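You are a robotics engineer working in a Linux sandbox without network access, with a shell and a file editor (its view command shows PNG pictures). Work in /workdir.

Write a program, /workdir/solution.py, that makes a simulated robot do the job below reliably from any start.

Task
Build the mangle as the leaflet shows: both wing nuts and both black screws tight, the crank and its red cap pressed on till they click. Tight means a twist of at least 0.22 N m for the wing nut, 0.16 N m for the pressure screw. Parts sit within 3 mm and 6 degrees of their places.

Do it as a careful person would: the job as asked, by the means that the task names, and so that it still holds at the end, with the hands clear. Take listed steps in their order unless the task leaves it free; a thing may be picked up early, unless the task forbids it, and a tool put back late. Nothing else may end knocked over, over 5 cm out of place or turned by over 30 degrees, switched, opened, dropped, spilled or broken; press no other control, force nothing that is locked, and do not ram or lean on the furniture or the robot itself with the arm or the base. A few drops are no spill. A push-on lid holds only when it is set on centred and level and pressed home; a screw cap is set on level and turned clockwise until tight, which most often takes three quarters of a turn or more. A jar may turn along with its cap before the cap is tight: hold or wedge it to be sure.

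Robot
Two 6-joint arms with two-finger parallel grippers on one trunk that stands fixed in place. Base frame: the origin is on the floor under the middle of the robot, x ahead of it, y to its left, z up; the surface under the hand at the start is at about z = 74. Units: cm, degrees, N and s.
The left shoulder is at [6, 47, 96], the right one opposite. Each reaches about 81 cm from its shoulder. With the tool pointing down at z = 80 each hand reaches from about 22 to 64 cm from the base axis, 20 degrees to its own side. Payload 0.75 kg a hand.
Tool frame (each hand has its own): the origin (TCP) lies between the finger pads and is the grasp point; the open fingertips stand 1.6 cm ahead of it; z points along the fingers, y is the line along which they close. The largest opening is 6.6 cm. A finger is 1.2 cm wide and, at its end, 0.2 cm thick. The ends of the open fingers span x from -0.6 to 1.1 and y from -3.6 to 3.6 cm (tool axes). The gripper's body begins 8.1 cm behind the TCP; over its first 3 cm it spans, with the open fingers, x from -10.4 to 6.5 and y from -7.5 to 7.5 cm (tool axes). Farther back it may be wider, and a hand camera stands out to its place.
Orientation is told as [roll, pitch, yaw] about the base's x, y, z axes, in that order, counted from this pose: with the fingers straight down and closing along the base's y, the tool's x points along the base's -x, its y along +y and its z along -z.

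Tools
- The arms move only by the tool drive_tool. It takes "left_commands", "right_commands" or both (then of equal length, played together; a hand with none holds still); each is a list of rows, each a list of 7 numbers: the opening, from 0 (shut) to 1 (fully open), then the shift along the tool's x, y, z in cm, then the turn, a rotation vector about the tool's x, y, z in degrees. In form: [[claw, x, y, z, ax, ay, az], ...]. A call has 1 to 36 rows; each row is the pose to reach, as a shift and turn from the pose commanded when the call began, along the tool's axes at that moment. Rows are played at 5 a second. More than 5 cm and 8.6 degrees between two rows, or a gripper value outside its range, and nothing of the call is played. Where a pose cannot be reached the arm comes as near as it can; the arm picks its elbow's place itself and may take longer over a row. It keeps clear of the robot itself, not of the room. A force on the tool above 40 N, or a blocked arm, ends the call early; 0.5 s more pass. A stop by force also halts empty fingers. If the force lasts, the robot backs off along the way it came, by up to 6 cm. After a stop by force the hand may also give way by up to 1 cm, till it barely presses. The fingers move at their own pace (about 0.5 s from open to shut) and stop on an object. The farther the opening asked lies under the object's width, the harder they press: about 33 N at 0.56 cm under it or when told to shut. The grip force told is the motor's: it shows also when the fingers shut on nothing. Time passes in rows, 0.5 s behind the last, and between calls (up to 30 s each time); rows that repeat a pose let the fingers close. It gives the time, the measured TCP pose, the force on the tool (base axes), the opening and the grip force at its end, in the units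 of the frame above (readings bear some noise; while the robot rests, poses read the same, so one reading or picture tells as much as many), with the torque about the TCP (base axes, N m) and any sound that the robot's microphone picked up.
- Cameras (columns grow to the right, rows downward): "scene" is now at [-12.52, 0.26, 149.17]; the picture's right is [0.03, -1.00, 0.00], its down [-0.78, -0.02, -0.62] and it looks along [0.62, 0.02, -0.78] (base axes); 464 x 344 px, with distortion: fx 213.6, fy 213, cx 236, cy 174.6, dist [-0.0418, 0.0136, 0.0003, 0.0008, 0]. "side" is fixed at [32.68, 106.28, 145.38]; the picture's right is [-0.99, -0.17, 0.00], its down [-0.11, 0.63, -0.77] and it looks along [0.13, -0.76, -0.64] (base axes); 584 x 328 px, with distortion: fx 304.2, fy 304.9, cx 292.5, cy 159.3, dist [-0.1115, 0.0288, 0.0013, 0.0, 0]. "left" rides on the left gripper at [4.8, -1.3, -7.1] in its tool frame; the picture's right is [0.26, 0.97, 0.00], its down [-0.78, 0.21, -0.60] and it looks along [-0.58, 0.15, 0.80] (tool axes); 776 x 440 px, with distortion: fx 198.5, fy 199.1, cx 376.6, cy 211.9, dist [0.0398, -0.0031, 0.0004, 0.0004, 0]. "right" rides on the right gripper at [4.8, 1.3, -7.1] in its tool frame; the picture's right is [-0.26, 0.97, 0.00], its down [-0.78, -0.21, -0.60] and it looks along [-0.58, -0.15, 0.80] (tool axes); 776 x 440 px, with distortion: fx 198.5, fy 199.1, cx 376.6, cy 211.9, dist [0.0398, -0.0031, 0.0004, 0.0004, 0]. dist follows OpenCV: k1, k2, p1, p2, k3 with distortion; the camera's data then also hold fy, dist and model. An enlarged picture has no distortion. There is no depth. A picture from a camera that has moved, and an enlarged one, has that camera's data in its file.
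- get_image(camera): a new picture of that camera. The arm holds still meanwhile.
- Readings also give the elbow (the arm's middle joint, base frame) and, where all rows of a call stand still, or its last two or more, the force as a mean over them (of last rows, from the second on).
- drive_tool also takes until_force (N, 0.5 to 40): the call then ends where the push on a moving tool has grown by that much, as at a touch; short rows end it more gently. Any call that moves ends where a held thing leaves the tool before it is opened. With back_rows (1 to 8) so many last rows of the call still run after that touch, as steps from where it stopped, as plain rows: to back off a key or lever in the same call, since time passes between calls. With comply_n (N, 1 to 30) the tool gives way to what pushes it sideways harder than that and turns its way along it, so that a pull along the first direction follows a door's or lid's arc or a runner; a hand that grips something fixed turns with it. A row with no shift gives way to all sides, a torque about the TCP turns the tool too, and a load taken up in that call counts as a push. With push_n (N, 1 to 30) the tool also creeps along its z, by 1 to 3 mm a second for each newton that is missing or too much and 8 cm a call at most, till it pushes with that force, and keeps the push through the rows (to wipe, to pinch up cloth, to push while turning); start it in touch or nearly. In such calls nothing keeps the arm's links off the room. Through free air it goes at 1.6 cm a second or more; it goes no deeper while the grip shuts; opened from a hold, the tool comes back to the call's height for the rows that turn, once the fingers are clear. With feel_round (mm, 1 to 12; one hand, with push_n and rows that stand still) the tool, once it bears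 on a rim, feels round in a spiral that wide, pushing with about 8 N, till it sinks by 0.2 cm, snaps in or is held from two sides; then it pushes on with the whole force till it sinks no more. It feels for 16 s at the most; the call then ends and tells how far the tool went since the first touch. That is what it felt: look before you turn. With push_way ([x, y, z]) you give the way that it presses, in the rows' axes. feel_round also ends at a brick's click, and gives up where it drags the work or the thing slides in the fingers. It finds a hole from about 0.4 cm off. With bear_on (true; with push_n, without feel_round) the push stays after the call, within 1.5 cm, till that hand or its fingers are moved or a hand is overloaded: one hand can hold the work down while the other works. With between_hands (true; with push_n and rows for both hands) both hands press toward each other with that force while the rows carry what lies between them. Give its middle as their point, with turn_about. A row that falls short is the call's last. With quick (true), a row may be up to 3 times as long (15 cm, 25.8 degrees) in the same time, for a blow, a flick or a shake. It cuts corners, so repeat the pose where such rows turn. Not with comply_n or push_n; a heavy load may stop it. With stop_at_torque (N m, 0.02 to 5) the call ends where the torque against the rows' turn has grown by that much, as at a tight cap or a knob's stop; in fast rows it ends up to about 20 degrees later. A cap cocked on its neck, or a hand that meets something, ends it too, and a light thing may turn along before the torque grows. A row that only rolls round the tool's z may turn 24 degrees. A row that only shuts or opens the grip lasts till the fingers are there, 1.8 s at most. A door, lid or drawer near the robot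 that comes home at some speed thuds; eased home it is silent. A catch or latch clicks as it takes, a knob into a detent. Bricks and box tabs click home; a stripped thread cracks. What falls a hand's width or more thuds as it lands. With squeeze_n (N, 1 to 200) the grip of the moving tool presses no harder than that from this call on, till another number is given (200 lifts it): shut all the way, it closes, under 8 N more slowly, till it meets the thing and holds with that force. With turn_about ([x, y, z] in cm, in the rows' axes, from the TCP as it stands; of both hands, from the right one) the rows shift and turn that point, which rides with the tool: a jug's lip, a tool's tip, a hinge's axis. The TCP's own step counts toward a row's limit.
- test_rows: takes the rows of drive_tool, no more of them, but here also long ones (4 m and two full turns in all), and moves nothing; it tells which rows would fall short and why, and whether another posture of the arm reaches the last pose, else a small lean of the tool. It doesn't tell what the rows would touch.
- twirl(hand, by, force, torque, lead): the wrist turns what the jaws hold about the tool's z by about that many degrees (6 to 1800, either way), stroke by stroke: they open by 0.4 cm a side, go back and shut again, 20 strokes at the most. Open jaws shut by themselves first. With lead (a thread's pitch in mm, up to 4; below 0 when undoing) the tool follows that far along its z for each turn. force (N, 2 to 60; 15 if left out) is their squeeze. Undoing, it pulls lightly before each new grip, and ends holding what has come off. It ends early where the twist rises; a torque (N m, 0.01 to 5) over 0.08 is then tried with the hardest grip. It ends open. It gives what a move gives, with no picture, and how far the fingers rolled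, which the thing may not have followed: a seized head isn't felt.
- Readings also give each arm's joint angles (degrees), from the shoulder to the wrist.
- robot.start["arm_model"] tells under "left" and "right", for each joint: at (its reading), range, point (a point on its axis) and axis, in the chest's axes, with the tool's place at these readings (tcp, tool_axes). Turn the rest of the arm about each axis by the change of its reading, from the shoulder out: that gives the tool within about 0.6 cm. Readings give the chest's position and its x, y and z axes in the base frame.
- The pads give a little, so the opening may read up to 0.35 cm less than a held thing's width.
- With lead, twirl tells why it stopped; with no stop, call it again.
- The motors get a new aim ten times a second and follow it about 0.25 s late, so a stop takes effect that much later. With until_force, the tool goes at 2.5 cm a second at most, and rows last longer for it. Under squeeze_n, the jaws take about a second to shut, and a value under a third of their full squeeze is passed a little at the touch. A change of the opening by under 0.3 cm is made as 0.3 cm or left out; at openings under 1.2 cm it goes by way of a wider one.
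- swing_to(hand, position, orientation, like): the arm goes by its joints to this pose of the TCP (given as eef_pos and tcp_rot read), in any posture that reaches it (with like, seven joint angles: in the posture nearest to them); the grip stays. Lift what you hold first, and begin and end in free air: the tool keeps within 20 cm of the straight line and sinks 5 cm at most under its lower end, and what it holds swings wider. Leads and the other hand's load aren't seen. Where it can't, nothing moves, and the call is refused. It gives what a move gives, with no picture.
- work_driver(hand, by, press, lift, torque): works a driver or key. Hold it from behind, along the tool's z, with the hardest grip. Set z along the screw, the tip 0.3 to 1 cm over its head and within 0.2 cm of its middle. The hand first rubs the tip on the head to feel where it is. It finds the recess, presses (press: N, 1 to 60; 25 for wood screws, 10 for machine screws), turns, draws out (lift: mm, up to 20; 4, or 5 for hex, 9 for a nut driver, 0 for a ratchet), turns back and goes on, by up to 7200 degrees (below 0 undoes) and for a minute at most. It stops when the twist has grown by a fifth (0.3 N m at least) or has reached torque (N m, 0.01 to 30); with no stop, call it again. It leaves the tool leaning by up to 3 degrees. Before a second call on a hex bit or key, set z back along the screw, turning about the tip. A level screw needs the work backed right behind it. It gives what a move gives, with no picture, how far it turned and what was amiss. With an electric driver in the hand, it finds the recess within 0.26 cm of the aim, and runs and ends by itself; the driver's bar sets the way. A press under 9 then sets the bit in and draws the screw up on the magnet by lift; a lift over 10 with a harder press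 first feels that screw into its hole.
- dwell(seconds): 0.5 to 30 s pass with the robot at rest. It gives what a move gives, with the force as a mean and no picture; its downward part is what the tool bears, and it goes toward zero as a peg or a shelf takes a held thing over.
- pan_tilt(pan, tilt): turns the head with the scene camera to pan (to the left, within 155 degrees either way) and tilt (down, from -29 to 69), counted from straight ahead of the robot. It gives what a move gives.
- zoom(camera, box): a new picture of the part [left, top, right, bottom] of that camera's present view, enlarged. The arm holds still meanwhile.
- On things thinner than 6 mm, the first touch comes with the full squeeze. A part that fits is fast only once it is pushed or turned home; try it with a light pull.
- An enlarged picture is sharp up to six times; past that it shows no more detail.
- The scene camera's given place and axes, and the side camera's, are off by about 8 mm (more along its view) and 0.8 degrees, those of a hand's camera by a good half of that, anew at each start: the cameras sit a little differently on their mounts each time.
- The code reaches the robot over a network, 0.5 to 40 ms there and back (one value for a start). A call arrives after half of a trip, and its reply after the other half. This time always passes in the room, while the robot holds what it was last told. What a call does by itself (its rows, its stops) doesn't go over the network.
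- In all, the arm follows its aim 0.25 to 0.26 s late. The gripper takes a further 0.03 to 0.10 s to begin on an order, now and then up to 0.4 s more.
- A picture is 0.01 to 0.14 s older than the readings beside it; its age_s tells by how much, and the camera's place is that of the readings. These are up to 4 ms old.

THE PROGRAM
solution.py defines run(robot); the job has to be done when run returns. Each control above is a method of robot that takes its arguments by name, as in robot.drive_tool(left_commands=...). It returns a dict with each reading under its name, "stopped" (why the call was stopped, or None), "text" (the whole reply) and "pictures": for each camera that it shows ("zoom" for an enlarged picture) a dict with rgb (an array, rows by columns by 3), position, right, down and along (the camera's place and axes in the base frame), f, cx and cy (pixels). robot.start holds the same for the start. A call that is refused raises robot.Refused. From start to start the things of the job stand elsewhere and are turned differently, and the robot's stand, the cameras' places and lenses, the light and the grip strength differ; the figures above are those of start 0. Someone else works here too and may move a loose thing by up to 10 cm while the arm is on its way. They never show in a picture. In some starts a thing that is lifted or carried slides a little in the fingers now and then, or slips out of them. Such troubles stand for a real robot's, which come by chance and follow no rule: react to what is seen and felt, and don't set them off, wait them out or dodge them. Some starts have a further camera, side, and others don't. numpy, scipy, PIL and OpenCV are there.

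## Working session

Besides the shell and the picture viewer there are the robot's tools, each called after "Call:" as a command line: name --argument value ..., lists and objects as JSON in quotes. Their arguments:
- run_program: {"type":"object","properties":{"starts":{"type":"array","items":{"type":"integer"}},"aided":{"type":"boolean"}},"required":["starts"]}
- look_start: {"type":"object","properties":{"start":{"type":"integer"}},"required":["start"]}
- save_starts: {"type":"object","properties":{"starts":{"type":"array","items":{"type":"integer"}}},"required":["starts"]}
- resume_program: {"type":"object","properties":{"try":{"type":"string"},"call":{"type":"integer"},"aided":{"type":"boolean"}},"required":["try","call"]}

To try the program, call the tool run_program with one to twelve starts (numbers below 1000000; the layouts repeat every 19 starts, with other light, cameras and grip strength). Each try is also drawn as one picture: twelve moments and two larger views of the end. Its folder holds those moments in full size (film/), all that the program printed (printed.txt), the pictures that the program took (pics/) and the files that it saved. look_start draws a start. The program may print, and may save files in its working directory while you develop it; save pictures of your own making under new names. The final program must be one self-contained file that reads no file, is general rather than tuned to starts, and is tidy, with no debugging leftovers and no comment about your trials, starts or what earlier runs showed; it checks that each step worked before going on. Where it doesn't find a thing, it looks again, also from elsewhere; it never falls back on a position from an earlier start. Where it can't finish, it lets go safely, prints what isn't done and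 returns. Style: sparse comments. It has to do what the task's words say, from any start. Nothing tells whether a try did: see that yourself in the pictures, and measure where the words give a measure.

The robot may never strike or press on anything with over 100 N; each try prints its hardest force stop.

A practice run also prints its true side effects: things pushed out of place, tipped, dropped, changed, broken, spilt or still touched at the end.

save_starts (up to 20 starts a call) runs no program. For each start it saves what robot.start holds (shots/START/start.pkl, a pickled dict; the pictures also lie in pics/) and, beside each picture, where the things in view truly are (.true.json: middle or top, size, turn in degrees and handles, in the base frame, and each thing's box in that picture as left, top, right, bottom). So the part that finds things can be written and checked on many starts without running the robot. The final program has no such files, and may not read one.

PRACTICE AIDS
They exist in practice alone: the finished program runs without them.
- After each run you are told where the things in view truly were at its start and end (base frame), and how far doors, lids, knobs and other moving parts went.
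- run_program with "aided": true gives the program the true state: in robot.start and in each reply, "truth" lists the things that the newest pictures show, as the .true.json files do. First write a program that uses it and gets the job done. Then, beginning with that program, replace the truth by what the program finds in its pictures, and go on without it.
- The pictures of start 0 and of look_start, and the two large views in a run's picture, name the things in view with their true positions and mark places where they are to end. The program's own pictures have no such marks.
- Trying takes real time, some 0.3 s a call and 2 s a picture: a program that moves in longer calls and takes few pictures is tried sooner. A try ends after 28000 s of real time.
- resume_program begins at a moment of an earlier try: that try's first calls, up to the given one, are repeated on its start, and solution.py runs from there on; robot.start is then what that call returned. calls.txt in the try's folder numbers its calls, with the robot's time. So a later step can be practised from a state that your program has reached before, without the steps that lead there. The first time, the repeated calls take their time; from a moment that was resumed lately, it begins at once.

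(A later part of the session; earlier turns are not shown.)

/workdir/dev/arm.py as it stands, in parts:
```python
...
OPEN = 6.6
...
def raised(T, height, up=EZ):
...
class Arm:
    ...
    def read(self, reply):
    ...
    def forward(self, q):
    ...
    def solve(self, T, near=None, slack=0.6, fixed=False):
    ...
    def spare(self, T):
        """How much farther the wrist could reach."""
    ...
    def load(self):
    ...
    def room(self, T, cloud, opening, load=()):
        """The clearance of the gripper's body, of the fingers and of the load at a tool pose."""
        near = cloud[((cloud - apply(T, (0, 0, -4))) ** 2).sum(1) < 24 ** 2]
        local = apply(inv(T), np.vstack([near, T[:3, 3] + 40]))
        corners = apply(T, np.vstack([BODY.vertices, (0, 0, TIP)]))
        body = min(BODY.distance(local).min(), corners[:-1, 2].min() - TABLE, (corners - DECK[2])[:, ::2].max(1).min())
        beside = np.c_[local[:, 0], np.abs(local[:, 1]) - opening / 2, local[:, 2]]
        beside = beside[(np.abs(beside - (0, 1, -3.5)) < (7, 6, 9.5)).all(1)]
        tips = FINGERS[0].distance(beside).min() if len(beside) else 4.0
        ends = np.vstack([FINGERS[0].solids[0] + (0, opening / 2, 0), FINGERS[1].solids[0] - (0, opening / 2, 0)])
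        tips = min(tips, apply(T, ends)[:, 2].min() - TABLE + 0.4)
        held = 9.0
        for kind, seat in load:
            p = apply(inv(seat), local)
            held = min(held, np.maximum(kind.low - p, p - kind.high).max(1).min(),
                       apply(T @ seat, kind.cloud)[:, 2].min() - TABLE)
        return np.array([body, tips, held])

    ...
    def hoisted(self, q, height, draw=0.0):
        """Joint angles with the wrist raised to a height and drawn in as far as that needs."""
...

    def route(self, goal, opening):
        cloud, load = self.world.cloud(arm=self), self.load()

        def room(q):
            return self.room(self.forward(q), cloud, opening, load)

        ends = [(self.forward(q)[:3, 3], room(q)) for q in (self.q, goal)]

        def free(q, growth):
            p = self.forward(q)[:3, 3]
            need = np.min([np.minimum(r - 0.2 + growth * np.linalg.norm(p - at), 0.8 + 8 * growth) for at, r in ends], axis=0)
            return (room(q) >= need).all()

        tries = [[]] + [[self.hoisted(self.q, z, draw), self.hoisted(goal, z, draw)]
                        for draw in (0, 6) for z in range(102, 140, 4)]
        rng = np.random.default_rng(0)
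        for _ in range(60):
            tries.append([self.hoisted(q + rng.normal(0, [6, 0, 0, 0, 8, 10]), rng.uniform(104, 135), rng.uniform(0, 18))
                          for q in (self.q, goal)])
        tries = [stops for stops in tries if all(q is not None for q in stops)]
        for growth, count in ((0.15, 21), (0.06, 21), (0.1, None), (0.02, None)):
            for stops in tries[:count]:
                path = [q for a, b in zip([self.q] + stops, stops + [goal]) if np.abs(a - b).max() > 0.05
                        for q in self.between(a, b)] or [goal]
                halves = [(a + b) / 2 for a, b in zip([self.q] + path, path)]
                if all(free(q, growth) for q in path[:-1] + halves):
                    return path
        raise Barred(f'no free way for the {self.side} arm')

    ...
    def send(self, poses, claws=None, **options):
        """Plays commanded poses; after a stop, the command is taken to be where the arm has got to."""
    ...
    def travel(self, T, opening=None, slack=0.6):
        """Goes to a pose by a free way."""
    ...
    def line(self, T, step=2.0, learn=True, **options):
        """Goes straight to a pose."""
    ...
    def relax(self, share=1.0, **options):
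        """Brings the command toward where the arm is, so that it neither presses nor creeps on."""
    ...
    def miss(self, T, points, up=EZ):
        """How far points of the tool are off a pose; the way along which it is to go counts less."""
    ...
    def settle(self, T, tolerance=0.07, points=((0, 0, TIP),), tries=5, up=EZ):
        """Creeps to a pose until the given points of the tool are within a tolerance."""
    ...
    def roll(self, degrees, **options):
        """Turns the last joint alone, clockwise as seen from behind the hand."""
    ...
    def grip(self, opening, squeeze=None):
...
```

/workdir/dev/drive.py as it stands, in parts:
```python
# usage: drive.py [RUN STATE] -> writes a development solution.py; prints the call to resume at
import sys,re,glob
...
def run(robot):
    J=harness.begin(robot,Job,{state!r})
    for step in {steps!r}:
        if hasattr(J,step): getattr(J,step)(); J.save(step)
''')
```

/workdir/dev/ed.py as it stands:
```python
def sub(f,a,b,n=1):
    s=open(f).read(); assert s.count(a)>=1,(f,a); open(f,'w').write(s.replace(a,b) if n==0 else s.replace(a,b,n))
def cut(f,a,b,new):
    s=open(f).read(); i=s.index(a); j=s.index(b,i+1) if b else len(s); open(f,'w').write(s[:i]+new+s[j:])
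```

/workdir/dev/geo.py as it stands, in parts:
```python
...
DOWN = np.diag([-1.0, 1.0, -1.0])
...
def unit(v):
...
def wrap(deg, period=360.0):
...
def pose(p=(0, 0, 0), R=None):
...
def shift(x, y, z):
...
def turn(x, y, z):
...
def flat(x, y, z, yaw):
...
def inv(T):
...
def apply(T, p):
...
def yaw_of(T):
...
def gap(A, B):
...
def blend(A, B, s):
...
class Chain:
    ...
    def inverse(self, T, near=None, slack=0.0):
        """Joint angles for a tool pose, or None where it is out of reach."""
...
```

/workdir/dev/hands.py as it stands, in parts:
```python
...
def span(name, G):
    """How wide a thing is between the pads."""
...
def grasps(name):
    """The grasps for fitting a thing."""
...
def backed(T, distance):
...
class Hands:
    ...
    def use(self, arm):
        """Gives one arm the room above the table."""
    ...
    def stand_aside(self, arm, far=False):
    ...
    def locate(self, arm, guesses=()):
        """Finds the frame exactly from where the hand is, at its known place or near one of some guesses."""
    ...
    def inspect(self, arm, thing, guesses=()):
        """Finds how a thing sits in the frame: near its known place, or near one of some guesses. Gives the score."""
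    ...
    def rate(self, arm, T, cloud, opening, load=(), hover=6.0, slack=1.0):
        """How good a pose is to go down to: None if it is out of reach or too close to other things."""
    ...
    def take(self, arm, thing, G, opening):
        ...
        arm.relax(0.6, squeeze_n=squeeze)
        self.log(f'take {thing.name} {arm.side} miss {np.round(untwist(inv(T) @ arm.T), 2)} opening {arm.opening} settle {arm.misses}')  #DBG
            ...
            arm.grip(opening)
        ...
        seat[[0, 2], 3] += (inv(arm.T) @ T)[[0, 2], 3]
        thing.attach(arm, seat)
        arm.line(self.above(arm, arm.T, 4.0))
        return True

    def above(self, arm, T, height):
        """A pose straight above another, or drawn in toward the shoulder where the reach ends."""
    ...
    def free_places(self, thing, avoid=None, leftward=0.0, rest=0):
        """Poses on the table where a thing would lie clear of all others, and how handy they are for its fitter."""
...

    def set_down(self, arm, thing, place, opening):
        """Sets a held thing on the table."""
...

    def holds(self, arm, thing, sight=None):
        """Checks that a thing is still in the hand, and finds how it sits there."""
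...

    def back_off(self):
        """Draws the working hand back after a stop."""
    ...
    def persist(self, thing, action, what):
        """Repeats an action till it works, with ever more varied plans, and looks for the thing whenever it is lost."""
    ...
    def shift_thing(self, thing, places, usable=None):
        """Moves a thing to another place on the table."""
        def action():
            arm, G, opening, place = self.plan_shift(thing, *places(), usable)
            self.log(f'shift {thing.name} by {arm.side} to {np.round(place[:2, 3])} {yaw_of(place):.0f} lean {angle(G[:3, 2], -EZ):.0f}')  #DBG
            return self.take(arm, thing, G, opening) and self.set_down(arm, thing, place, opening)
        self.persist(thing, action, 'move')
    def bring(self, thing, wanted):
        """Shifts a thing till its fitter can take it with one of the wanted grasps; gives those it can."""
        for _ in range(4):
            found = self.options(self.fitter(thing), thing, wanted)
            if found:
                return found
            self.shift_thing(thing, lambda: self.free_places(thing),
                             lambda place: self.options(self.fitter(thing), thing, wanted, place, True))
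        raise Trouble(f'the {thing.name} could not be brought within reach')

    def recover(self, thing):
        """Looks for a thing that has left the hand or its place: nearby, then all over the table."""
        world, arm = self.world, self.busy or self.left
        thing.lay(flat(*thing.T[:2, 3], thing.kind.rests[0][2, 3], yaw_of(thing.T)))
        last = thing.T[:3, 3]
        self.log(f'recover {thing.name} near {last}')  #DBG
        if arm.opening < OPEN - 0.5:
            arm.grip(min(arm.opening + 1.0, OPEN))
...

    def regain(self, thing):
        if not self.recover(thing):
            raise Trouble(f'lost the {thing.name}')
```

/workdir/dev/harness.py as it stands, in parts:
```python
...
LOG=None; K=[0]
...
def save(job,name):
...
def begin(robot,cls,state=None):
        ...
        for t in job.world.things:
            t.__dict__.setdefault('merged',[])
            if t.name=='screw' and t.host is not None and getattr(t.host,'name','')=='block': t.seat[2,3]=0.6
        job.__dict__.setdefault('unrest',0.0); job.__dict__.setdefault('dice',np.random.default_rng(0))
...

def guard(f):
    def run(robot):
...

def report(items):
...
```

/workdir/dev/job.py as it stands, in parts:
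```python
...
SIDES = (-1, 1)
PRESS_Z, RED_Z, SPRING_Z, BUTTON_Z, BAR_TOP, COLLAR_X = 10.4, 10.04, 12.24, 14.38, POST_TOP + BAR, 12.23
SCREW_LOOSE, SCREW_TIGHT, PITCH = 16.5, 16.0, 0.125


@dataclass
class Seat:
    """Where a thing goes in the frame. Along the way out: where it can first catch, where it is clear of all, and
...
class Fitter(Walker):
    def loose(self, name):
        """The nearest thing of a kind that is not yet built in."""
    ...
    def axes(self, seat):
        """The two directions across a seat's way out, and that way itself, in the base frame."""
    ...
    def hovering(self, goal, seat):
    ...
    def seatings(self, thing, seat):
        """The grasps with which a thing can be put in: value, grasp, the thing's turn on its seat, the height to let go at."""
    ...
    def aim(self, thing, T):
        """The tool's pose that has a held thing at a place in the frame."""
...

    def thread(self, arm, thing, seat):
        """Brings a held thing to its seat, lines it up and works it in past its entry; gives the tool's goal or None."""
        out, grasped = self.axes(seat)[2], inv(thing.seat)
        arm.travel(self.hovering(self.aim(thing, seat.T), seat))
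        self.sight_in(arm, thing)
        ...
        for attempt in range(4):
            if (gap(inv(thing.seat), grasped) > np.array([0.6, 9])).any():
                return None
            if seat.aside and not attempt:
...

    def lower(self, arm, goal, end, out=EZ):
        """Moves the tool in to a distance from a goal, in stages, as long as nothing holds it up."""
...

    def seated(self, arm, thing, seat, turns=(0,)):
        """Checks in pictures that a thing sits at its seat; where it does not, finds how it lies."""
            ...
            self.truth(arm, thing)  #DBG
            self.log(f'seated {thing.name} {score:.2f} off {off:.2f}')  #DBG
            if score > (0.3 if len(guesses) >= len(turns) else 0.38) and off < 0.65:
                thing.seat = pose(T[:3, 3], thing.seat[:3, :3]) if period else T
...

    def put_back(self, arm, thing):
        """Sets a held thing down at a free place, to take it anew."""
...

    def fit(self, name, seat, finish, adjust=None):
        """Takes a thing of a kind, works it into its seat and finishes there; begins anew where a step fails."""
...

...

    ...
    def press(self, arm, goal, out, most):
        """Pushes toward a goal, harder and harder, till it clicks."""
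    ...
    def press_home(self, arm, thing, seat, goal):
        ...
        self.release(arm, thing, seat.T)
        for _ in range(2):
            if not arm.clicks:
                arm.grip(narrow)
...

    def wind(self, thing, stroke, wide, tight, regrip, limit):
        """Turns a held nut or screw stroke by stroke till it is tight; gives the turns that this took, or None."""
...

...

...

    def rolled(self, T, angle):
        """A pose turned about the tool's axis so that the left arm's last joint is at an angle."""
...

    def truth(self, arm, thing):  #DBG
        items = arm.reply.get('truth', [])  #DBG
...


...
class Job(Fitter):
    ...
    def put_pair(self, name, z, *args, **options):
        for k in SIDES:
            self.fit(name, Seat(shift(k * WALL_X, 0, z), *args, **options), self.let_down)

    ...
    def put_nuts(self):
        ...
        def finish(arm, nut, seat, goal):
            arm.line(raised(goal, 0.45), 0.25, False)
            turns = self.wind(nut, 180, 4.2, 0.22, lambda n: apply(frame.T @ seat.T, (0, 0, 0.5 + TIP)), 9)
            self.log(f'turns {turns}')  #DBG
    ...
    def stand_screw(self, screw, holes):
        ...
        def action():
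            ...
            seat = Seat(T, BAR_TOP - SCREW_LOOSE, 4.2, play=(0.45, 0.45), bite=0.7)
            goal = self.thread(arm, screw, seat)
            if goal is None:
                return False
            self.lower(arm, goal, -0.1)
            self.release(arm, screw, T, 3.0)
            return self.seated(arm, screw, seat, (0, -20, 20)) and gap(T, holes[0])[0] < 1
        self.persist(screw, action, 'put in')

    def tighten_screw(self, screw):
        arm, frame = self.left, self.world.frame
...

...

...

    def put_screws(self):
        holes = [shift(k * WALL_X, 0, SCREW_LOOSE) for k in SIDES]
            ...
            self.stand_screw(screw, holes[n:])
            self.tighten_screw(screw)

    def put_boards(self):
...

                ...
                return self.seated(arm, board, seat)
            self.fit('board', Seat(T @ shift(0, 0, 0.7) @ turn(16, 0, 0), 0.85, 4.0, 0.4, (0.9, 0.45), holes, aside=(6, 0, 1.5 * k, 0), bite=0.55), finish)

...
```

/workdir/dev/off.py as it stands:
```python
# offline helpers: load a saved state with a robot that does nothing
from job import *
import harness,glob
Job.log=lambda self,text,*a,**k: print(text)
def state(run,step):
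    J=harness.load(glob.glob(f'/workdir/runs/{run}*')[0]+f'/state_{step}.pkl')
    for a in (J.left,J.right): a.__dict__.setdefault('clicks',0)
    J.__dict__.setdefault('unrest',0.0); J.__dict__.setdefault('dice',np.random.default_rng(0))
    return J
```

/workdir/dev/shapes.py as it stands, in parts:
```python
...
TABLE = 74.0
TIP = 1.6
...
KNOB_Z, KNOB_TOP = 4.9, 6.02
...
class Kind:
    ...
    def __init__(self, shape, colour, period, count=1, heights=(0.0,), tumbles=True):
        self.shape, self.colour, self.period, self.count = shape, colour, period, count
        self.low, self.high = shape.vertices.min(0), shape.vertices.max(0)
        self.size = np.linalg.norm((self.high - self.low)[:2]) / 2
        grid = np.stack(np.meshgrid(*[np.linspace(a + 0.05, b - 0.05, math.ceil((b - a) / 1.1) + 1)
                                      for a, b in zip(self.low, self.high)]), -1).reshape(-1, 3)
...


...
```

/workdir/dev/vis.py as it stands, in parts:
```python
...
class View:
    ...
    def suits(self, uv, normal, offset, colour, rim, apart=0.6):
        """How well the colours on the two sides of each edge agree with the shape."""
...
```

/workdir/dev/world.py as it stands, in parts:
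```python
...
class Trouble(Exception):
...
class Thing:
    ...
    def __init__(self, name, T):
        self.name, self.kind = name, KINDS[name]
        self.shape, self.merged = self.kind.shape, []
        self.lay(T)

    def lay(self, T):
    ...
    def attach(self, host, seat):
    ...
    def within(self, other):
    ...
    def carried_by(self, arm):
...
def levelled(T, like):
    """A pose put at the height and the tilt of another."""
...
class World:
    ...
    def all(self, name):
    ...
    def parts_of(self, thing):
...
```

```bash
cd /workdir/runs; ls | tail -15; ls 049_start3 | head -40; ls 049_start3/film | head -40; cat /workdir/dev/truth.py; head -c 1500 049_start3/printed.txt
```

```text
039_start0
040_start0
041_start0
042_start0
043_start0
044_start0
045_start0
046_start0
047_start0
048_start1
048_start2
049_start3
049_start4
050_start0
051_start3
calls.txt
dbg
film
film.png
log.txt
pics
printed.txt
solution.py
state_prepare.pkl
state_put_bar.pkl
state_put_brass.pkl
state_put_buttons.pkl
state_put_nuts.pkl
state_put_pan.pkl
state_put_red.pkl
state_put_rollers.pkl
state_put_screws.pkl
state_put_springs.pkl
state_survey.pkl
state_walk_frame.pkl
texts.txt
00_0s.png
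01_44s.png
02_96s.png
03_141s.png
04_201s.png
05_315s.png
06_432s.png
07_662s.png
08_778s.png
09_910s.png
10_1123s.png
11_1299s.png
import json,glob
def truth(n):
    d={}
    for f in sorted(glob.glob(f'/workdir/shots/{n}/pics/*.true.json')):
        for t in json.load(open(f))['things']:
            d[(t['name'],tuple(t['centre']))]=t
    return list(d.values())
if __name__=='__main__':
    import sys; sys.path.insert(0,'/workdir/dev')
    from geo import *
    for n in range(19):
        T=truth(n); f=[t for t in T if t['name']=='mangle frame'][0]
        F=flat(*f['centre'][:2],74,f['yaw'])
        s=f"{n:2d} F({f['centre'][0]:.0f},{f['centre'][1]:.0f},{f['yaw']:.0f}) "
        for k in (-1,1):
            p=apply(F,(10.5*k,0,0))[:2]
            s+=f"| {'LR'[k>0]}wall dL={np.linalg.norm(p-(6,47)):.0f} dR={np.linalg.norm(p-(6,-47)):.0f} "
        for t in T:
            if t['name'] in('drip pan','top bar') or 'screw' in t['name'] or 'crank' in t['name'] or 'cap' in t['name'] or 'nut' in t['name']:
                p=np.array(t['centre'][:2]); s+=f" {t['name'].split()[-1]}({p[0]:.0f},{p[1]:.0f}):{np.linalg.norm(p-(6,47)):.0f}/{np.linalg.norm(p-(6,-47)):.0f}"
        print(s)
ine 147, in route
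    raise Trouble(f'no free way for the {self.side} arm')
world.Trouble: no free way for the left arm

real 1640
```

```bash
cd /workdir/dev; ./lg 049_start3 "fetch blue" | head -120 | grep -v "locate\|holds\|spot\|shift" | cut -c1-150 | head -75
```

```text
[225 293s] fetch blue roller lean 15 height 0.0
[234 306s] take blue roller left miss [0.08 0.08 -0.12 0.17 0. -0.28] opening 3.91 settle [0.21, 0.14, 0.22, 0.13]
[242 317s] settle [0.17, 0.17, 0.22, 0.08]
[243 318s] feed -0.30 [0.05 0.04 -0.18] 0.2 f [-0.39 0.31 -3.9 ]
[244 319s] feed -0.58 [0.01 -0.02 -0.5 ] 0.1 f [-0.62 0.76 -2.2 ]
[245 320s] feed -0.90 [-0.01 -0.08 -0.93] 0.2 f [-0.77 -0.21 -2.5 ]
[246 321s] lower 0.73 [0.03 -0.02 0.01] f [1.3 0. -3.1]
[247 322s] lower -0.10 [0.04 0.03 -0.02] f [0.4 0.8 -1.9]
[252 325s] inspect blue roller 0.83 n 269 off [0.04 -0.08 -0.13] [0.06 -1.14 0.08] of [0.83] <53>
[252 325s] seated blue roller 0.83 off 0.38
[252 325s] === saved put_rollers at call 252
[252 325s] fetch red bearing lean 24 height 0.4
[259 337s] take red bearing left miss [-0.1 -0.03 -0.09 0.21 0.08 -0.51] opening 2.28 settle [0.34, 0.12, 0.08]
[267 344s] settle [0.3, 0.05]
[268 346s] feed -0.30 [-0.07 0.1 -0.21] 0.2 f [-0.88 0.18 0.4 ]
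[269 346s] feed -0.61 [0. 0.05 -0.67] 0.1 f [0.74 0.72 0.9 ]
[270 347s] feed -1.07 [0.02 -0.04 -1.03] 0.2 f [-0.64 -0.69 1.3 ]
[271 349s] lower 4.25 [0.01 0.01 0.1 ] f [0.6 -0.6 0.1]
[272 350s] lower 2.97 [0.01 0.01 0.03] f [0.7 -0.3 1.1]
[273 351s] lower 1.68 [0.03 0.06 0.15] f [0. 1.1 0.5]
[274 353s] lower 0.40 [0.02 0.05 0.09] f [0.6 0.5 0.6]
[279 356s] inspect red bearing 0.54 n 231 off [0.02 -0.03 -0.18] [-0.14 0.32 0.23] of [0.54] <60>
[279 356s] seated red bearing 0.54 off 0.19
[288 369s] take red bearing right miss [-0.3 0.22 -0.18 -0.31 -0.52 0.13] opening 2.28 settle [0.46, 0.3, 0.32, 0.29]
[295 378s] fetch red bearing lean 0 height 0.4
[305 394s] take red bearing left miss [-0.06 -0.21 0.05 0.39 -0.19 0.16] opening 2.32 settle [0.23, 0.13, 0.13, 0.12]
[313 402s] settle [0.27, 0.06]
[314 403s] feed -0.30 [-0.09 -0.06 -0.23] 0.2 f [0.42 0.74 0.9 ]
[315 404s] feed -0.63 [0.02 -0.07 -0.72] 0.2 f [0.28 0.49 0.6 ]
[316 404s] feed -1.12 [0. -0.03 -1.16] 0.1 f [-0.18 0.68 0.5 ]
[317 406s] lower 4.15 [-0.05 -0.04 0. ] f [0.3 -0.9 0.5]
[318 407s] lower 2.90 [-0.01 0.02 0. ] f [0.9 -0.7 0.5]
[319 408s] lower 1.65 [0.02 0.09 0.14] f [0.9 -0.9 0.4]
[320 410s] lower 0.40 [0.06 0. -0.06] f [1.1 -1. 0.6]
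[325 413s] inspect red bearing 0.57 n 295 off [0. -0.07 -0.12] [-2.33 -0.12 0.94] of [0.57] <69>
[325 413s] seated red bearing 0.57 off 0.21
[325 413s] === saved put_red at call 325
[325 413s] fetch spring lean 24 height 0.0
[332 423s] take spring left miss [-0.38 -0.01 -0.32 -0.06 -0.41 0.04] opening 1.94 settle [0.21, 0.09]
[340 432s] settle [0.26, 0.08]
[341 433s] feed -0.30 [0.08 -0.09 -0.28] 0.3 f [-0.37 0.21 1.1 ]
[342 434s] feed -0.68 [0.04 0.03 -0.56] 0.4 f [0.71 0.81 1.5 ]
[343 435s] lower -0.10 [0.06 0.04 0.14] f [-0.4 -0.5 1.3]
[348 438s] inspect spring 0.70 n 68 off [0.07 0.06 -0.15] [-0.24 0.42 0.18] of [0.7] <76>
[348 438s] seated spring 0.70 off 0.15
[356 448s] take spring right miss [0.11 0.1 0.02 -0.14 0.24 0.71] opening 2.62 settle [0.18, 0.12, 0.04]
[366 458s] take spring right miss [-0.06 -0.12 -0.09 0.13 0.12 -0.28] opening 1.94 settle [0.17, 0.14, 0.17, 0.11]
[373 466s] fetch spring lean 0 height 0.0
[383 481s] take spring left miss [-0.01 0.03 -0.1 -0. -0.5 -0.03] opening 2.55 settle [0.23, 0.39, 0.09]
[385 483s] fetch spring lean 0 height 0.0
[392 490s] take spring left miss [0.09 -0.1 -0.07 0.04 0.12 -0.38] opening 1.86 settle [0.15, 0.18, 0.01]
[401 498s] settle [0.25, 0.15, 0.08]
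[402 499s] feed -0.30 [-0.02 0.01 -0.33] 0.2 f [0.1 0.03 0.4 ]
[403 500s] feed -0.73 [0.01 -0.05 -0.74] 0.2 f [-0.66 0.13 0.3 ]
[404 501s] lower -0.10 [0. 0. 0.12] f [-0.2 -0.7 1.1]
[409 504s] inspect spring 0.60 n 105 off [0.09 -0.02 -0.15] [-1.19 0.24 0.1 ] of [0.6] <87>
[409 504s] seated spring 0.60 off 0.17
[409 504s] === saved put_springs at call 409
[418 517s] take button right miss [0. 0.02 0.02 -0.1 0.17 0.42] opening 1.56 settle [0.16, 0.13, 0.02]
[422 521s] recover button near [24.35 -17.6 74. ]
[425 524s] search button 0.82 [29.57 -19.82 74. ] [0. 0. 1.]
[426 524s] search button 0.73 [29.57 -19.83 74. ] [-0. -0. 1.] <90>
[432 532s] take button right miss [-0.16 -0.01 0.09 0.03 0.01 -0.34] opening 2.09 settle [0.18, 0.08]
[439 540s] fetch button lean 0 height 0.0
[446 554s] take button left miss [-0.04 0.07 -0.16 0.14 -0.01 -0.12] opening 2.05 settle [0.19, 0.08]
[454 561s] settle [0.32, 0.01]
[455 562s] feed -0.30 [-0.03 0.03 -0.3 ] 0.3 f [-0.27 0.24 2.1 ]
[456 563s] feed -0.70 [-0. 0.04 -0.4 ] 0.3 f [-0.97 -1.4 6.2 ]
```

```bash
cd /workdir/dev; ./lg 049_start3 "456 563s" | grep -v "locate\|holds\|spot\|shift\|stroke\|step" | cut -c1-150 | head -42; ./lg 051 | head -3 >/dev/null; python - <<'E'
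import json,glob
for f in glob.glob('/workdir/start0/pics/*.json')+glob.glob('/workdir/shots/0/pics/*scene.true.json'):
    d=json.load(open(f)); print(f,list(d)[:12])
    if 'things' in d: print(d['things'][0], [k for k in d if k!='things'])
E
```

```text
[456 563s] feed -0.70 [-0. 0.04 -0.4 ] 0.3 f [-0.97 -1.4 6.2 ]
[457 564s] lower -0.10 [0.01 0.08 0.38] f [-0.8 0.4 9.4]
[462 567s] inspect button 0.52 n 202 off [0.09 0.32 0.02] [-0.43 0.58 -0.01] of [0.52] <99>
[462 567s] seated button 0.52 off 0.33
[471 578s] take button right miss [-0. 0.06 0.01 -0.06 0.17 -0.13] opening 2.05 settle [0.25, 0.12, 0.04]
[478 587s] fetch button lean 0 height 0.0
[487 602s] take button left miss [-0.36 0.12 -0.35 -0.08 -0.6 -0.02] opening 2.05 settle [0.2, 0.29, 0.24, 0.25]
[496 610s] settle [0.36, 0.09, 0.08]
[497 611s] feed -0.30 [0.05 0.01 -0.31] 0.2 f [0.5 0.45 1.6 ]
[498 612s] feed -0.71 [0.08 -0.01 -0.78] 0.1 f [-1.45 -0.39 1.5 ]
[499 613s] lower -0.10 [0.08 0.01 0.04] f [0.6 -1.4 0.6]
[504 616s] inspect button 0.52 n 202 off [0.15 0.1 0.01] [0.84 0.98 -0.07] of [0.52] <108>
[504 616s] seated button 0.52 off 0.18
[504 616s] === saved put_buttons at call 504
[504 616s] fetch top bar lean 0 height 0.0
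[513 629s] take top bar left miss [-0.03 -0.15 -0.01 0.19 0.05 -0.02] opening 2.58 settle [0.16, 0.15, 0.13, 0.15]
[522 642s] settle [0.2, 0.11, 0.12, 0.1]
[523 644s] feed -0.30 [-0.01 -0.04 -0.15] 0.2 f [0.56 -0.16 6.5 ]
[524 645s] feed -0.55 [-0.01 -0.04 -0.15] 0.4 f [0.29 -1.06 9.7 ]
[525 650s] rubbed [-0.21 -0.07 -0.83] 0.4 f [-0.14 -1.39 -3.9 ]
[526 651s] feed -1.23 [-0.12 -0.05 -1.4 ] 0.3 f [-0.97 0.15 -5.2 ]
[527 652s] lower 0.75 [-0.14 -0.03 -0.19] f [0.8 1.1 -3.4]
[528 653s] lower -0.10 [-0.09 -0.04 -0.03] f [0.3 0.5 -2.7]
[534 658s] inspect top bar 0.70 n 882 off [0.09 -0.09 -0.08] [0.62 -0.54 -0.25] of [0.7] <114>
[534 658s] seated top bar 0.70 off 0.24
[534 658s] === saved put_bar at call 534
[541 671s] take wing nut right miss [-0.01 0.1 0.05 0.03 -0.22 0.32] opening 3.19 settle [0.19, 0.03]
[548 680s] fetch wing nut lean 0 height 0.0
[555 693s] take wing nut left miss [0.09 0.04 0.09 -0.19 0. 0.23] opening 1.52 settle [0.3, 0.06]
[563 704s] settle [0.18, 0.07]
[564 705s] feed -0.30 [-0.12 -0.01 -0.26] 0.2 f [-0.73 1.15 1. ]
[565 706s] feed -0.66 [-0.03 0.08 -0.61] 0.1 f [0.88 0.96 0.9 ]
[566 707s] feed -1.01 [-0.03 0.08 -0.96] 0.1 f [-1.07 1.27 0.8 ]
[630 817s] turns 6.146752148192006
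[635 820s] inspect wing nut 0.66 n 233 off [-0.07 0.06 0.02] [0.22 0.18 -1.73] of [0.66 0.63 0.38] <123>
[635 820s] seated wing nut 0.66 off 0.07
[645 833s] take wing nut right miss [0.22 -0.4 -0.09 0.51 0.55 0.62] opening 1.41 settle [0.17, 0.23, 0.13, 0.28]
[653 841s] fetch wing nut lean 0 height 0.0
[661 856s] take wing nut left miss [-0.06 0.17 0.02 -0.16 -0.21 0.34] opening 1.48 settle [0.21, 0.02]
[671 868s] settle [0.26, 0.16, 0.16, 0.05]
[672 869s] feed -0.30 [0.05 0.05 -0.18] 0.5 f [-1.37 -0.68 2. ]
[673 870s] feed -0.58 [0.03 0.06 -0.21] 0.4 f [0.14 0.25 5.1 ]
/workdir/start0/pics/000_left.json ['position', 'right', 'down', 'along', 'f', 'cx', 'cy', 'fy', 'dist', 'model', 'age_s']
/workdir/start0/pics/000_scene.json ['position', 'right', 'down', 'along', 'f', 'cx', 'cy', 'fy', 'dist', 'model', 'age_s']
/workdir/start0/pics/000_side.json ['position', 'right', 'down', 'along', 'f', 'cx', 'cy', 'fy', 'dist', 'model', 'age_s']
/workdir/start0/pics/000_right.json ['position', 'right', 'down', 'along', 'f', 'cx', 'cy', 'fy', 'dist', 'model', 'age_s']
/workdir/shots/0/pics/000_scene.true.json ['time_s', 'things']
{'name': 'mangle frame', 'centre': [55.0, 18.3, 83.8], 'size': [24.4, 17.2, 19.6], 'yaw': -76.0, 'tilt': 0, 'foot_top_z': [74.0, 93.6], 'box': [166, 116, 228, 173]} ['time_s']
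```

```bash
cd /workdir/dev; mkdir -p bak; cp *.py bak/; python - <<'E'
from ed import *
# --- hands: grasp memory, landing, put_back, regain
sub('hands.py',"""        thing.attach(arm, seat)
        arm.line(self.above""","""        thing.source, thing.grasp = thing.T, G
        thing.attach(arm, seat)
        arm.line(self.above""")
sub('world.py',"""        self.shape, self.merged = self.kind.shape, []
""","""        self.shape, self.merged = self.kind.shape, []
        self.source = self.grasp = None
""")
cut('hands.py',"    def set_down(","    def holds(",'''    def landing(self, arm, thing, place, cloud, opening):
        """The tool's pose for setting a thing down; one that has turned far in the pads rights itself on the table."""
        poses = (place @ blend(inv(thing.seat), thing.grasp, share) for share in (0, 0.5, 1))
        return next((T for T in poses if self.rate(arm, T, cloud, opening, hover=4.0, slack=0.5) is not None), None)

    def set_down(self, arm, thing, place, opening):
        """Sets a held thing on the table."""
        cloud = self.world.cloud(self.world.parts_of(thing))
        for look in (True, False):
            T = self.landing(arm, thing, place, cloud, opening)
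            if T is None:
                return False
            droop = max(np.min(apply(place, thing.shape.vertices)[:, 2]) - np.min(apply(T @ thing.seat, thing.shape.vertices)[:, 2]), 0)
            if look:
                arm.travel(self.above(arm, T, 3.5 + droop))
                self.holds(arm, thing)
        arm.line(raised(T, 0.7 + droop))
        arm.line(raised(T, -0.1), 0.3)
        arm.settle(raised(T, -0.1), 0.2, tries=1)
        seen = arm.T @ inv(T) @ place
        arm.grip(opening)
        thing.lay(levelled(seen, place))
        arm.line(backed(arm.T, 4.0))
        return True

    def put_back(self, arm, thing):
        """Sets a held thing down to take it anew: a roller where it lay, a screw on its side, others at a free place."""
        cloud = self.world.cloud(self.world.parts_of(thing))
        opening = min(span(thing.name, thing.grasp) + 0.9, OPEN)
        places = [thing.source] if 'roller' in thing.name and thing.source[2, 3] < TABLE + 3 else []
        for rest in range(len(thing.kind.heights) - 1 + (thing.name == 'screw'), len(thing.kind.rests)):
            found, merits = self.free_places(thing, rest=rest)
            places += list(found[np.argsort(-merits)[:600]])
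        tries = (place for place in places if self.landing(arm, thing, place, cloud, opening) is not None)
        if not any(self.set_down(arm, thing, place, opening) for place in islice(tries, 3)):
            raise Trouble(f'no place to set down the {thing.name}')

''')
sub('hands.py',"""        def action():
            arm, G, opening, place = self.plan_shift""","""        def action():
            if isinstance(thing.host, Arm):
                self.put_back(thing.host, thing)
            arm, G, opening, place = self.plan_shift""")
sub('hands.py',"""    def regain(self, thing):
        if not self.recover(thing):""","""    def regain(self, thing):
        if isinstance(thing.host, Thing) and thing.within(self.world.frame):
            self.back_off()
            if self.inspect(self.busy or self.left, thing) > 0.3:
                return
        if not self.recover(thing):""")
sub('shapes.py',"""        self.shape, self.colour, self.period, self.count = shape, colour, period, count
""","""        self.shape, self.colour, self.period, self.count, self.heights = shape, colour, period, count, heights
""")
cut('job.py',"    def put_back(","    def fit(","")
sub('job.py',"aside=(6, 0, 1.5 * k, 0)","aside=(0, 0, 1.5 * k, 0)")
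sub('job.py',"""        out, grasped = self.axes(seat)[2], inv(thing.seat)
""","""        out = self.axes(seat)[2]
""")
sub('job.py',"""            if (gap(inv(thing.seat), grasped) > np.array([0.6, 9])).any():
                return None""","""            if not self.suits(arm, thing, seat):
                return None""")
sub('job.py',"""    def thread(self""",'''    def suits(self, arm, thing, seat):
        """Whether a thing can be put in as it now sits in the hand."""
        if (gap(inv(thing.seat), thing.grasp) < np.array([0.5, 7])).all():
            return True
        goal, out = self.aim(thing, seat.T), self.axes(seat)[2]
        room = arm.room(raised(goal, seat.drop, out), self.world.cloud([thing]), min(arm.opening + 0.6, OPEN))
        return room[0] > 0.3 and room[1] > 0.03 and all(arm.solve(raised(goal, h, out), slack=0.4) is not None for h in (0, seat.hover))

    def thread(self''')
sub('job.py',"""            goal = self.thread(arm, screw, seat)
            if goal is None:
                return False
""","""            goal = self.thread(arm, screw, seat)
            if goal is None:
                if not self.suits(arm, screw, seat):
                    self.put_back(arm, screw)
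                return False
""")
# --- press_home
cut('job.py',"        for _ in range(2):\n            if not arm.clicks:","    def wind(",'''        for _ in range(4):
            if not arm.clicks:
                arm.grip(narrow)
                arm.line(raised(tips, 1.2, out))
                arm.settle(raised(tips, 0.8, out), 0.1, tries=3, up=out)
                self.lower(arm, tips, 0.1, out)
                self.press(arm, tips, out, 39)
                arm.line(backed(arm.T, 3))
            if arm.clicks:
                return True
            if not self.seated(arm, thing, seat) and not thing.within(self.world.frame):
                return False
        raise Trouble(f'the {thing.name} does not click')

''')
# --- winding
cut('job.py',"    def wind(","    def rolled(",'''    def wind(self, thing, pads):
        """Turns a held nut or screw stroke by stroke; gives the turns made, and whether it has come tight."""
        arm, (stroke, wide, tight, expected, _), idle, turned = self.left, WINDINGS[thing.name], [], 0.0
        start = arm.chain.sign * arm.q[5]

        def done():
            return arm.chain.sign * arm.q[5] - start

        while turned < 360 * (expected + 2):
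            if arm.roll(stroke - done(), stop_at_torque=0.45 * tight)['stopped']:
                arm.grip(0, 40)
                for _ in range(12):
                    arm.send([arm.command @ turn(0, 0, 2.5)] * 2)
                    self.log(f'  step {done():.1f} {arm.moment[2] - np.median(idle or [0.08]):.2f} f {arm.force} o {arm.opening}')  #DBG
                    if arm.moment[2] - np.median(idle or [0.08]) > 1.4 * tight:
                        return (turned + done()) / 360, True
                if done() < stroke - 20:
                    continue
            else:
                idle = (idle + [arm.moment[2]])[:5]
            self.log(f'  stroke {turned + done():.0f} m {arm.moment[2]} f {arm.force} o {arm.opening} {arm.T[:3, 3] - pads(turned / 360)}')  #DBG
            back = stroke * round(done() / stroke)
            turned, start = turned + done(), start + done() - back
            if abs(arm.force[2]) > 4:
                arm.relax()
            arm.grip(wide)
            arm.roll(-back)
            goal = pose(pads(turned / 360), arm.T[:3, :3])
            if arm.miss(goal, [(0, 0, 0)]) > 0.2:
                arm.settle(goal, 0.15, tries=2)
            arm.grip(0, 15)
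        return turned / 360, False

    def tighten(self, thing, foot):
        """Winds a nut or a screw down to a place. Unless it comes tight after the due turns, a picture has to show it there."""
        arm, frame, total = self.left, self.world.frame, 0.0
        stroke, wide, _, expected, tip = WINDINGS[thing.name]

        def pads(turns):
            return apply(frame.T, foot + (0, 0, tip + TIP + PITCH * max(expected - total - turns, 0) * (thing.name == 'screw')))

        def action():
            nonlocal total
            if not thing.within(frame) and not thing.carried_by(arm):
                raise Trouble(f'the {thing.name} has come off')
            if not thing.carried_by(arm):
                self.use(arm)
                T = self.rolled(pose(pads(0), DOWN), -stroke / 2)
                T = turn(0, 0, -wrap(yaw_of(T[:, 1:]) - yaw_of(thing.T[:, 1:]), thing.kind.period) * (thing.name != 'screw')) @ T
                arm.travel(backed(pose(pads(0), T[:3, :3]), 5), wide + 0.2)
                self.locate(arm)
                T = pose(pads(0), T[:3, :3])
                arm.line(backed(T, 1.5))
                arm.settle(T, 0.1, tries=3)
                arm.grip(0, 15)
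                arm.line(raised(arm.T, -0.2))
            thing.attach(frame, flat(*foot, yaw_of(inv(frame.T) @ thing.T)))
            before = yaw_of(inv(thing.T) @ arm.T)
            turns, tight = self.wind(thing, pads)
            total += turns
            self.log(f'turns {turns:.2f} {tight}')  #DBG
            arm.relax()
            arm.grip(wide)
            thing.seat = flat(*foot, yaw_of(inv(frame.T) @ arm.T) - before + 30 * (thing.name != 'screw'))
            arm.line(self.above(arm, arm.T, 4.0))
            self.stack(arm)  #DBG
            if tight and abs(total - expected) < 1 and thing.name == 'screw':
                return True
            return self.seated(arm, thing, Seat(thing.seat, 0.7, 4.0), (0, -20, 20), 0.3) and tight
        self.persist(thing, action, 'tighten')

''')
sub('job.py',"""SCREW_LOOSE, SCREW_TIGHT, PITCH = 16.5, 16.0, 0.125
""","""SCREW_LOOSE, SCREW_TIGHT, PITCH = 16.5, 16.0, 0.125

# stroke, opening between strokes, the twist that is tight, the turns till then, height of the fingertips
WINDINGS = {'wing nut': (180, 4.2, 0.22, 6.1, 0.5), 'screw': (240, 4.4, 0.16, 4.0, KNOB_Z + 0.1)}
""")
cut('job.py',"            turns = self.wind(nut","        for k in SIDES:\n            self.fit('wing nut'","""            self.tighten(nut, seat.T[:3, 3])
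            return True
""")
cut('job.py',"    def tighten_screw(","    def put_screws(","")
sub('job.py',"            self.tighten_screw(screw)","            self.tighten(screw, np.r_[screw.seat[:2, 3], SCREW_TIGHT])")
sub('job.py',"def seated(self, arm, thing, seat, turns=(0,)):","def seated(self, arm, thing, seat, turns=(0,), within=0.65):")
sub('job.py',"and off < 0.65:","and off < within:")
sub('job.py',"""            self.log(f'seated {thing.name}""","""            self.stack(arm)  #DBG
            self.log(f'seated {thing.name}""")
sub('job.py',"""    def truth(self, arm, thing):  #DBG""","""    def stack(self, arm):  #DBG
        if 'truth' in arm.reply:  #DBG
            import harness  #DBG
            self.log('stack ' + harness.report(arm.reply['truth']))  #DBG

    def truth(self, arm, thing):  #DBG""")
E
grep -n "import" geo.py vis.py; sed -n 1,60p geo.py | grep -n "def \|=" | head -40
```

```text
geo.py:1:import math
geo.py:2:import time
geo.py:3:from contextlib import suppress
geo.py:4:from itertools import takewhile
geo.py:5:from dataclasses import dataclass, replace
geo.py:7:import cv2
geo.py:8:import numpy as np
geo.py:9:from scipy import ndimage, optimize
geo.py:10:from scipy.spatial import ConvexHull, cKDTree
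geo.py:11:from scipy.spatial.transform import Rotation
vis.py:1:from geo import *
15:DOWN = np.diag([-1.0, 1.0, -1.0])
16:EX, EY, EZ = np.eye(3)
19:def unit(v):
20:    v = np.asarray(v, float)
24:def wrap(deg, period=360.0):
28:def rot(v):
33:def rotvec(R):
37:def pose(p=(0, 0, 0), R=None):
38:    T = np.eye(4)
39:    T[:3, 3] = p
41:        T[:3, :3] = R
45:def shift(x, y, z):
49:def turn(x, y, z):
50:    return pose(R=rot((x, y, z)))
53:def flat(x, y, z, yaw):
57:def inv(T):
```

```bash
cd /workdir/dev; python - <<'E'
from ed import *
sub('geo.py',"from itertools import takewhile\nfrom dataclasses import dataclass, replace","from dataclasses import dataclass, replace\nfrom itertools import islice, takewhile")
sub('job.py',"""            if tight and abs(total - expected) < 1 and thing.name == 'screw':
                return True
            return self.seated(arm, thing, Seat(thing.seat, 0.7, 4.0), (0, -20, 20), 0.3) and tight
""","""            return tight and (abs(total - expected) < 1 or self.seated(arm, thing, Seat(thing.seat, 0.7, 4.0), (0, -20, 20), 0.4))
""")
s=open('job.py').read()
s+='''
    def withdraw(self):
        """Sets down what a hand still holds, and takes the hands out of the way."""
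        for arm in sorted((self.left, self.right), key=lambda a: a is not self.busy):
            with suppress(Exception):
                for thing in [t for t in self.world.things if t.host is arm]:
                    self.put_back(arm, thing)
            with suppress(Exception):
                if arm.reply[arm.side + '_finger_force'] > 3:
                    arm.grip(arm.opening + 1.0)
                    arm.line(backed(arm.T, 3))
            with suppress(Exception):
                self.stand_aside(arm)


STEPS = (('survey', 'finding the parts'), ('prepare', 'making room'), ('put_pan', 'drip pan'),
         ('walk_frame', 'bringing the frame within reach'), ('put_brass', 'brass bearings'), ('put_rollers', 'rollers'),
         ('put_red', 'red bearings'), ('put_springs', 'springs'), ('put_buttons', 'buttons'), ('put_bar', 'top bar'),
         ('put_nuts', 'wing nuts'), ('put_screws', 'pressure screws'), ('put_boards', 'feed boards'),
         ('put_crank', 'crank'), ('put_cap', 'red cap'))


def run(robot):
    job = Job(robot)
    for n, (step, _) in enumerate(STEPS):
        try:
            getattr(job, step)()
        except Exception as trouble:
            print(f'Stopped ({trouble!r}). Not done: ' + ', '.join(what for _, what in STEPS[n:]) + '.')
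            break
    else:
        print('The mangle is built.')
    job.withdraw()
'''
open('job.py','w').write(s)
sub('harness.py',"""            t.__dict__.setdefault('merged',[])
""","""            t.__dict__.setdefault('merged',[]); t.__dict__.setdefault('grasp',None); t.__dict__.setdefault('source',None)
""")
sub('drive.py',"""    for step in {steps!r}:
        if hasattr(J,step): getattr(J,step)(); J.save(step)
""","""    try:
        for step in {steps!r}:
            getattr(J,step)(); J.save(step)
    except Exception:
        harness.failed(); J.withdraw()
    else:
        if step=='put_cap': J.withdraw()
""")
sub('harness.py',"def guard(f):","def failed():\n    tb=traceback.format_exc(); LOG.write(tb); LOG.flush(); print(tb[-120:])\ndef guard(f):")
E
cat > t41.py <<'E'
from off import *
J=state('049_start3','put_screws'); w=J.world; arm=J.left
b=J.loose('board')
for k in (1,-1):
    T, holes = flat(0, k * BRACKET_PIN_Y, BRACKET_TOP, 90 + 90 * k), [(j * WALL_X, 0, 0) for j in SIDES]
    seat=Seat(T @ shift(0, 0, 0.7) @ turn(16, 0, 0), 0.85, 4.0, 0.4, (0.9, 0.45), holes, aside=(0, 0, 1.5 * k, 0), bite=0.55)
    S=J.seatings(b,seat); print([(s[0],s[2],s[3],yaw_of(s[1])) for s in S])
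    cloud=w.cloud([b])
    for G in grasps('board'):
        goal=w.frame.T@seat.T@G
        for P in (J.hovering(goal,seat),raised(goal,3.05),raised(goal,1.55),raised(goal,0.4),goal):
            q=arm.solve(P); print(k,round(yaw_of(G)),None if q is None else q.round(0),arm.room(P,cloud,6.3,[(b.kind,inv(G))]).round(2))
E
python t41.py
```

```text
[(np.float64(-0.5853622828197111), np.int64(0), np.float64(0.2), 180.0), (np.float64(-0.19947692384198623), np.int64(0), np.float64(0.2), -7.016709298534876e-15)]
1 180 [ 35.  57.  34.   6. 103. 111.] [ 4.6   2.22 -0.  ]
1 180 [ 35.  52.  46.   6.  96. 111.] [ 3.28  0.59 -0.43]
1 180 [ 35.  52.  47.   6.  94. 111.] [ 1.83  0.54 -0.38]
1 180 [ 35.  53.  48.   6.  93. 111.] [ 0.73  0.56 -0.47]
1 180 [ 35.  53.  48.   6.  92. 111.] [ 0.36  0.51 -0.3 ]
1 0 [ 35.  58.  32.   7. 104. -68.] [ 4.6   2.22 -0.  ]
1 0 [ 36.  52.  44.   7.  97. -68.] [ 3.28  0.59 -0.43]
1 0 [ 36.  53.  46.   7.  95. -68.] [ 1.83  0.54 -0.38]
1 0 [ 36.  54.  47.   7.  93. -69.] [ 0.73  0.56 -0.47]
1 0 [ 36.  54.  47.   7.  93. -69.] [ 0.36  0.51 -0.3 ]
[(np.float64(-0.055354417893161034), np.int64(0), np.float64(0.2), 180.0), (np.float64(-0.899689731002273), np.int64(0), np.float64(0.2), -7.016709298534876e-15)]
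-1 180 [ 51.   9. 116. -13.  41. -44.] [ 4.6   2.22 -0.  ]
-1 180 [ 49.  12. 114. -13.  39. -46.] [ 3.28  0.59 -0.43]
-1 180 [ 49.  14. 115. -14.  37. -45.] [ 1.83  0.54 -0.38]
-1 180 [ 49.  15. 116. -14.  35. -44.] [ 0.73  0.56 -0.47]
-1 180 [ 49.  16. 116. -14.  34. -43.] [ 0.36  0.51 -0.3 ]
-1 0 [ 50.   9. 117. -13.  40. 135.] [ 4.6   2.22 -0.  ]
-1 0 [ 48.  12. 115. -13.  39. 134.] [ 3.28  0.59 -0.43]
-1 0 [ 48.  14. 116. -13.  36. 135.] [ 1.83  0.54 -0.38]
-1 0 [ 48.  15. 117. -14.  34. 135.] [ 0.73  0.56 -0.47]
-1 0 [ 48.  16. 117. -14.  34. 136.] [ 0.36  0.51 -0.3 ]
```

```bash
cd /workdir/dev; python - <<'E'
from ed import *
sub('shapes.py',"""        grid = np.stack(""","""        self.boxes = [(s.min(0), s.max(0)) for s in (shape.solids if self.size > 5 else [shape.vertices])]
        grid = np.stack(""")
sub('arm.py',"""            held = min(held, np.maximum(kind.low - p, p - kind.high).max(1).min(),
                       apply(T @ seat, kind.cloud)[:, 2].min() - TABLE)""","""            held = min(held, apply(T @ seat, kind.cloud)[:, 2].min() - TABLE,
                       *(np.maximum(low - p, p - high).max(1).min() for low, high in kind.boxes))""")
E
python t41.py | head -7; sed -i 's/aside=(6, 0/aside=(0, 0/' t40.py; python t40.py | tail -24 | head -21; python drive.py 049_start3 put_screws
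```

```text
[(np.float64(-0.5853622828197111), np.int64(0), np.float64(0.2), 180.0), (np.float64(-0.19947692384198623), np.int64(0), np.float64(0.2), -7.016709298534876e-15)]
1 180 [ 35.  57.  34.   6. 103. 111.] [4.6  2.22 1.28]
1 180 [ 35.  52.  46.   6.  96. 111.] [3.28 0.59 0.28]
1 180 [ 35.  52.  47.   6.  94. 111.] [1.83 0.54 0.34]
1 180 [ 35.  53.  48.   6.  93. 111.] [ 0.73  0.56 -0.47]
1 180 [ 35.  53.  48.   6.  92. 111.] [ 0.36  0.51 -0.3 ]
1 0 [ 35.  58.  32.   7. 104. -68.] [4.6  2.22 1.28]
frame [  41.05   16.82 -105.19] 2.2636706690240516
board [47.42 50.53 -1.56] [array([47.42, 50.53, -1.56]), array([ 51.55,  63.88, -17.7 ])]
[(np.float64(-0.5853622828197111), np.int64(0), np.float64(0.2), 180.0), (np.float64(-0.19947692384198623), np.int64(0), np.float64(0.2), -7.016709298534876e-15)]
4 180.0
goal in frame [[ 1.   -0.   -0.   -0.3 ]
 [ 0.   -0.96 -0.28  7.72]
 [ 0.    0.28 -0.96 13.89]] 1.1892231432064762
049_start3 948Traceback (most recent call last):
  File "/workdir/dev/t40.py", line 13, in <module>
    path=arm.route(arm.solve(goal),5.7)
  File "/workdir/dev/arm.py", line 146, in route
    raise Barred(f'no free way for the {self.side} arm')
world.Barred: no free way for the left arm
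```

```bash
cd /workdir/dev; python - <<'E'
from ed import *
sub('arm.py',"""    def route(self""",'''    def reared(self, q, height):
        """Joint angles with the tool straight above where it was, and leaning toward the shoulder as far as that needs."""
        T = self.chain.forward(q)
        T = raised(T, max(height - apply(T, (0, 0, -self.chain.hand))[2], 0))
        axis = unit(np.cross(T[:3, 3] - self.chain.base, EZ))
        poses = (pose(T[:3, 3], rot(lean * axis) @ T[:3, :3]) for lean in range(0, 40, 3))
        return next((self.chain.inverse(P, q) for P in poses if self.spare(P) > 1.0), None)

    def route(self''')
sub('arm.py',"""        tries = [[]] + [[self.hoisted(self.q, z, draw), self.hoisted(goal, z, draw)]
                        for draw in (0, 6) for z in range(102, 140, 4)]
""","""        tries = [[]] + [[lift(self.q, z), lift(goal, z)] for lift in (self.hoisted, self.reared, lambda q, z: self.hoisted(q, z, 6))
                        for z in range(102, 140, 4)]
""")
sub('arm.py',"((0.15, 21), (0.06, 21), (0.1, None), (0.02, None))","((0.15, 31), (0.06, 31), (0.1, None), (0.02, None))")
E
python t40.py | tail -18 | head -15
```

```text
frame [  41.05   16.82 -105.19] 2.2636706690240516
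board [47.42 50.53 -1.56] [array([47.42, 50.53, -1.56]), array([ 51.55,  63.88, -17.7 ])]
[(np.float64(-0.5853622828197111), np.int64(0), np.float64(0.2), 180.0), (np.float64(-0.19947692384198623), np.int64(0), np.float64(0.2), -7.016709298534876e-15)]
4 180.0
goal in frame [[ 1.   -0.   -0.   -0.3 ]
 [ 0.   -0.96 -0.28  7.72]
 [ 0.    0.28 -0.96 13.89]] 1.1892231432064762Traceback (most recent call last):
  File "/workdir/dev/t40.py", line 13, in <module>
    path=arm.route(arm.solve(goal),5.7)
  File "/workdir/dev/arm.py", line 154, in route
    raise Barred(f'no free way for the {self.side} arm')
world.Barred: no free way for the left arm
```

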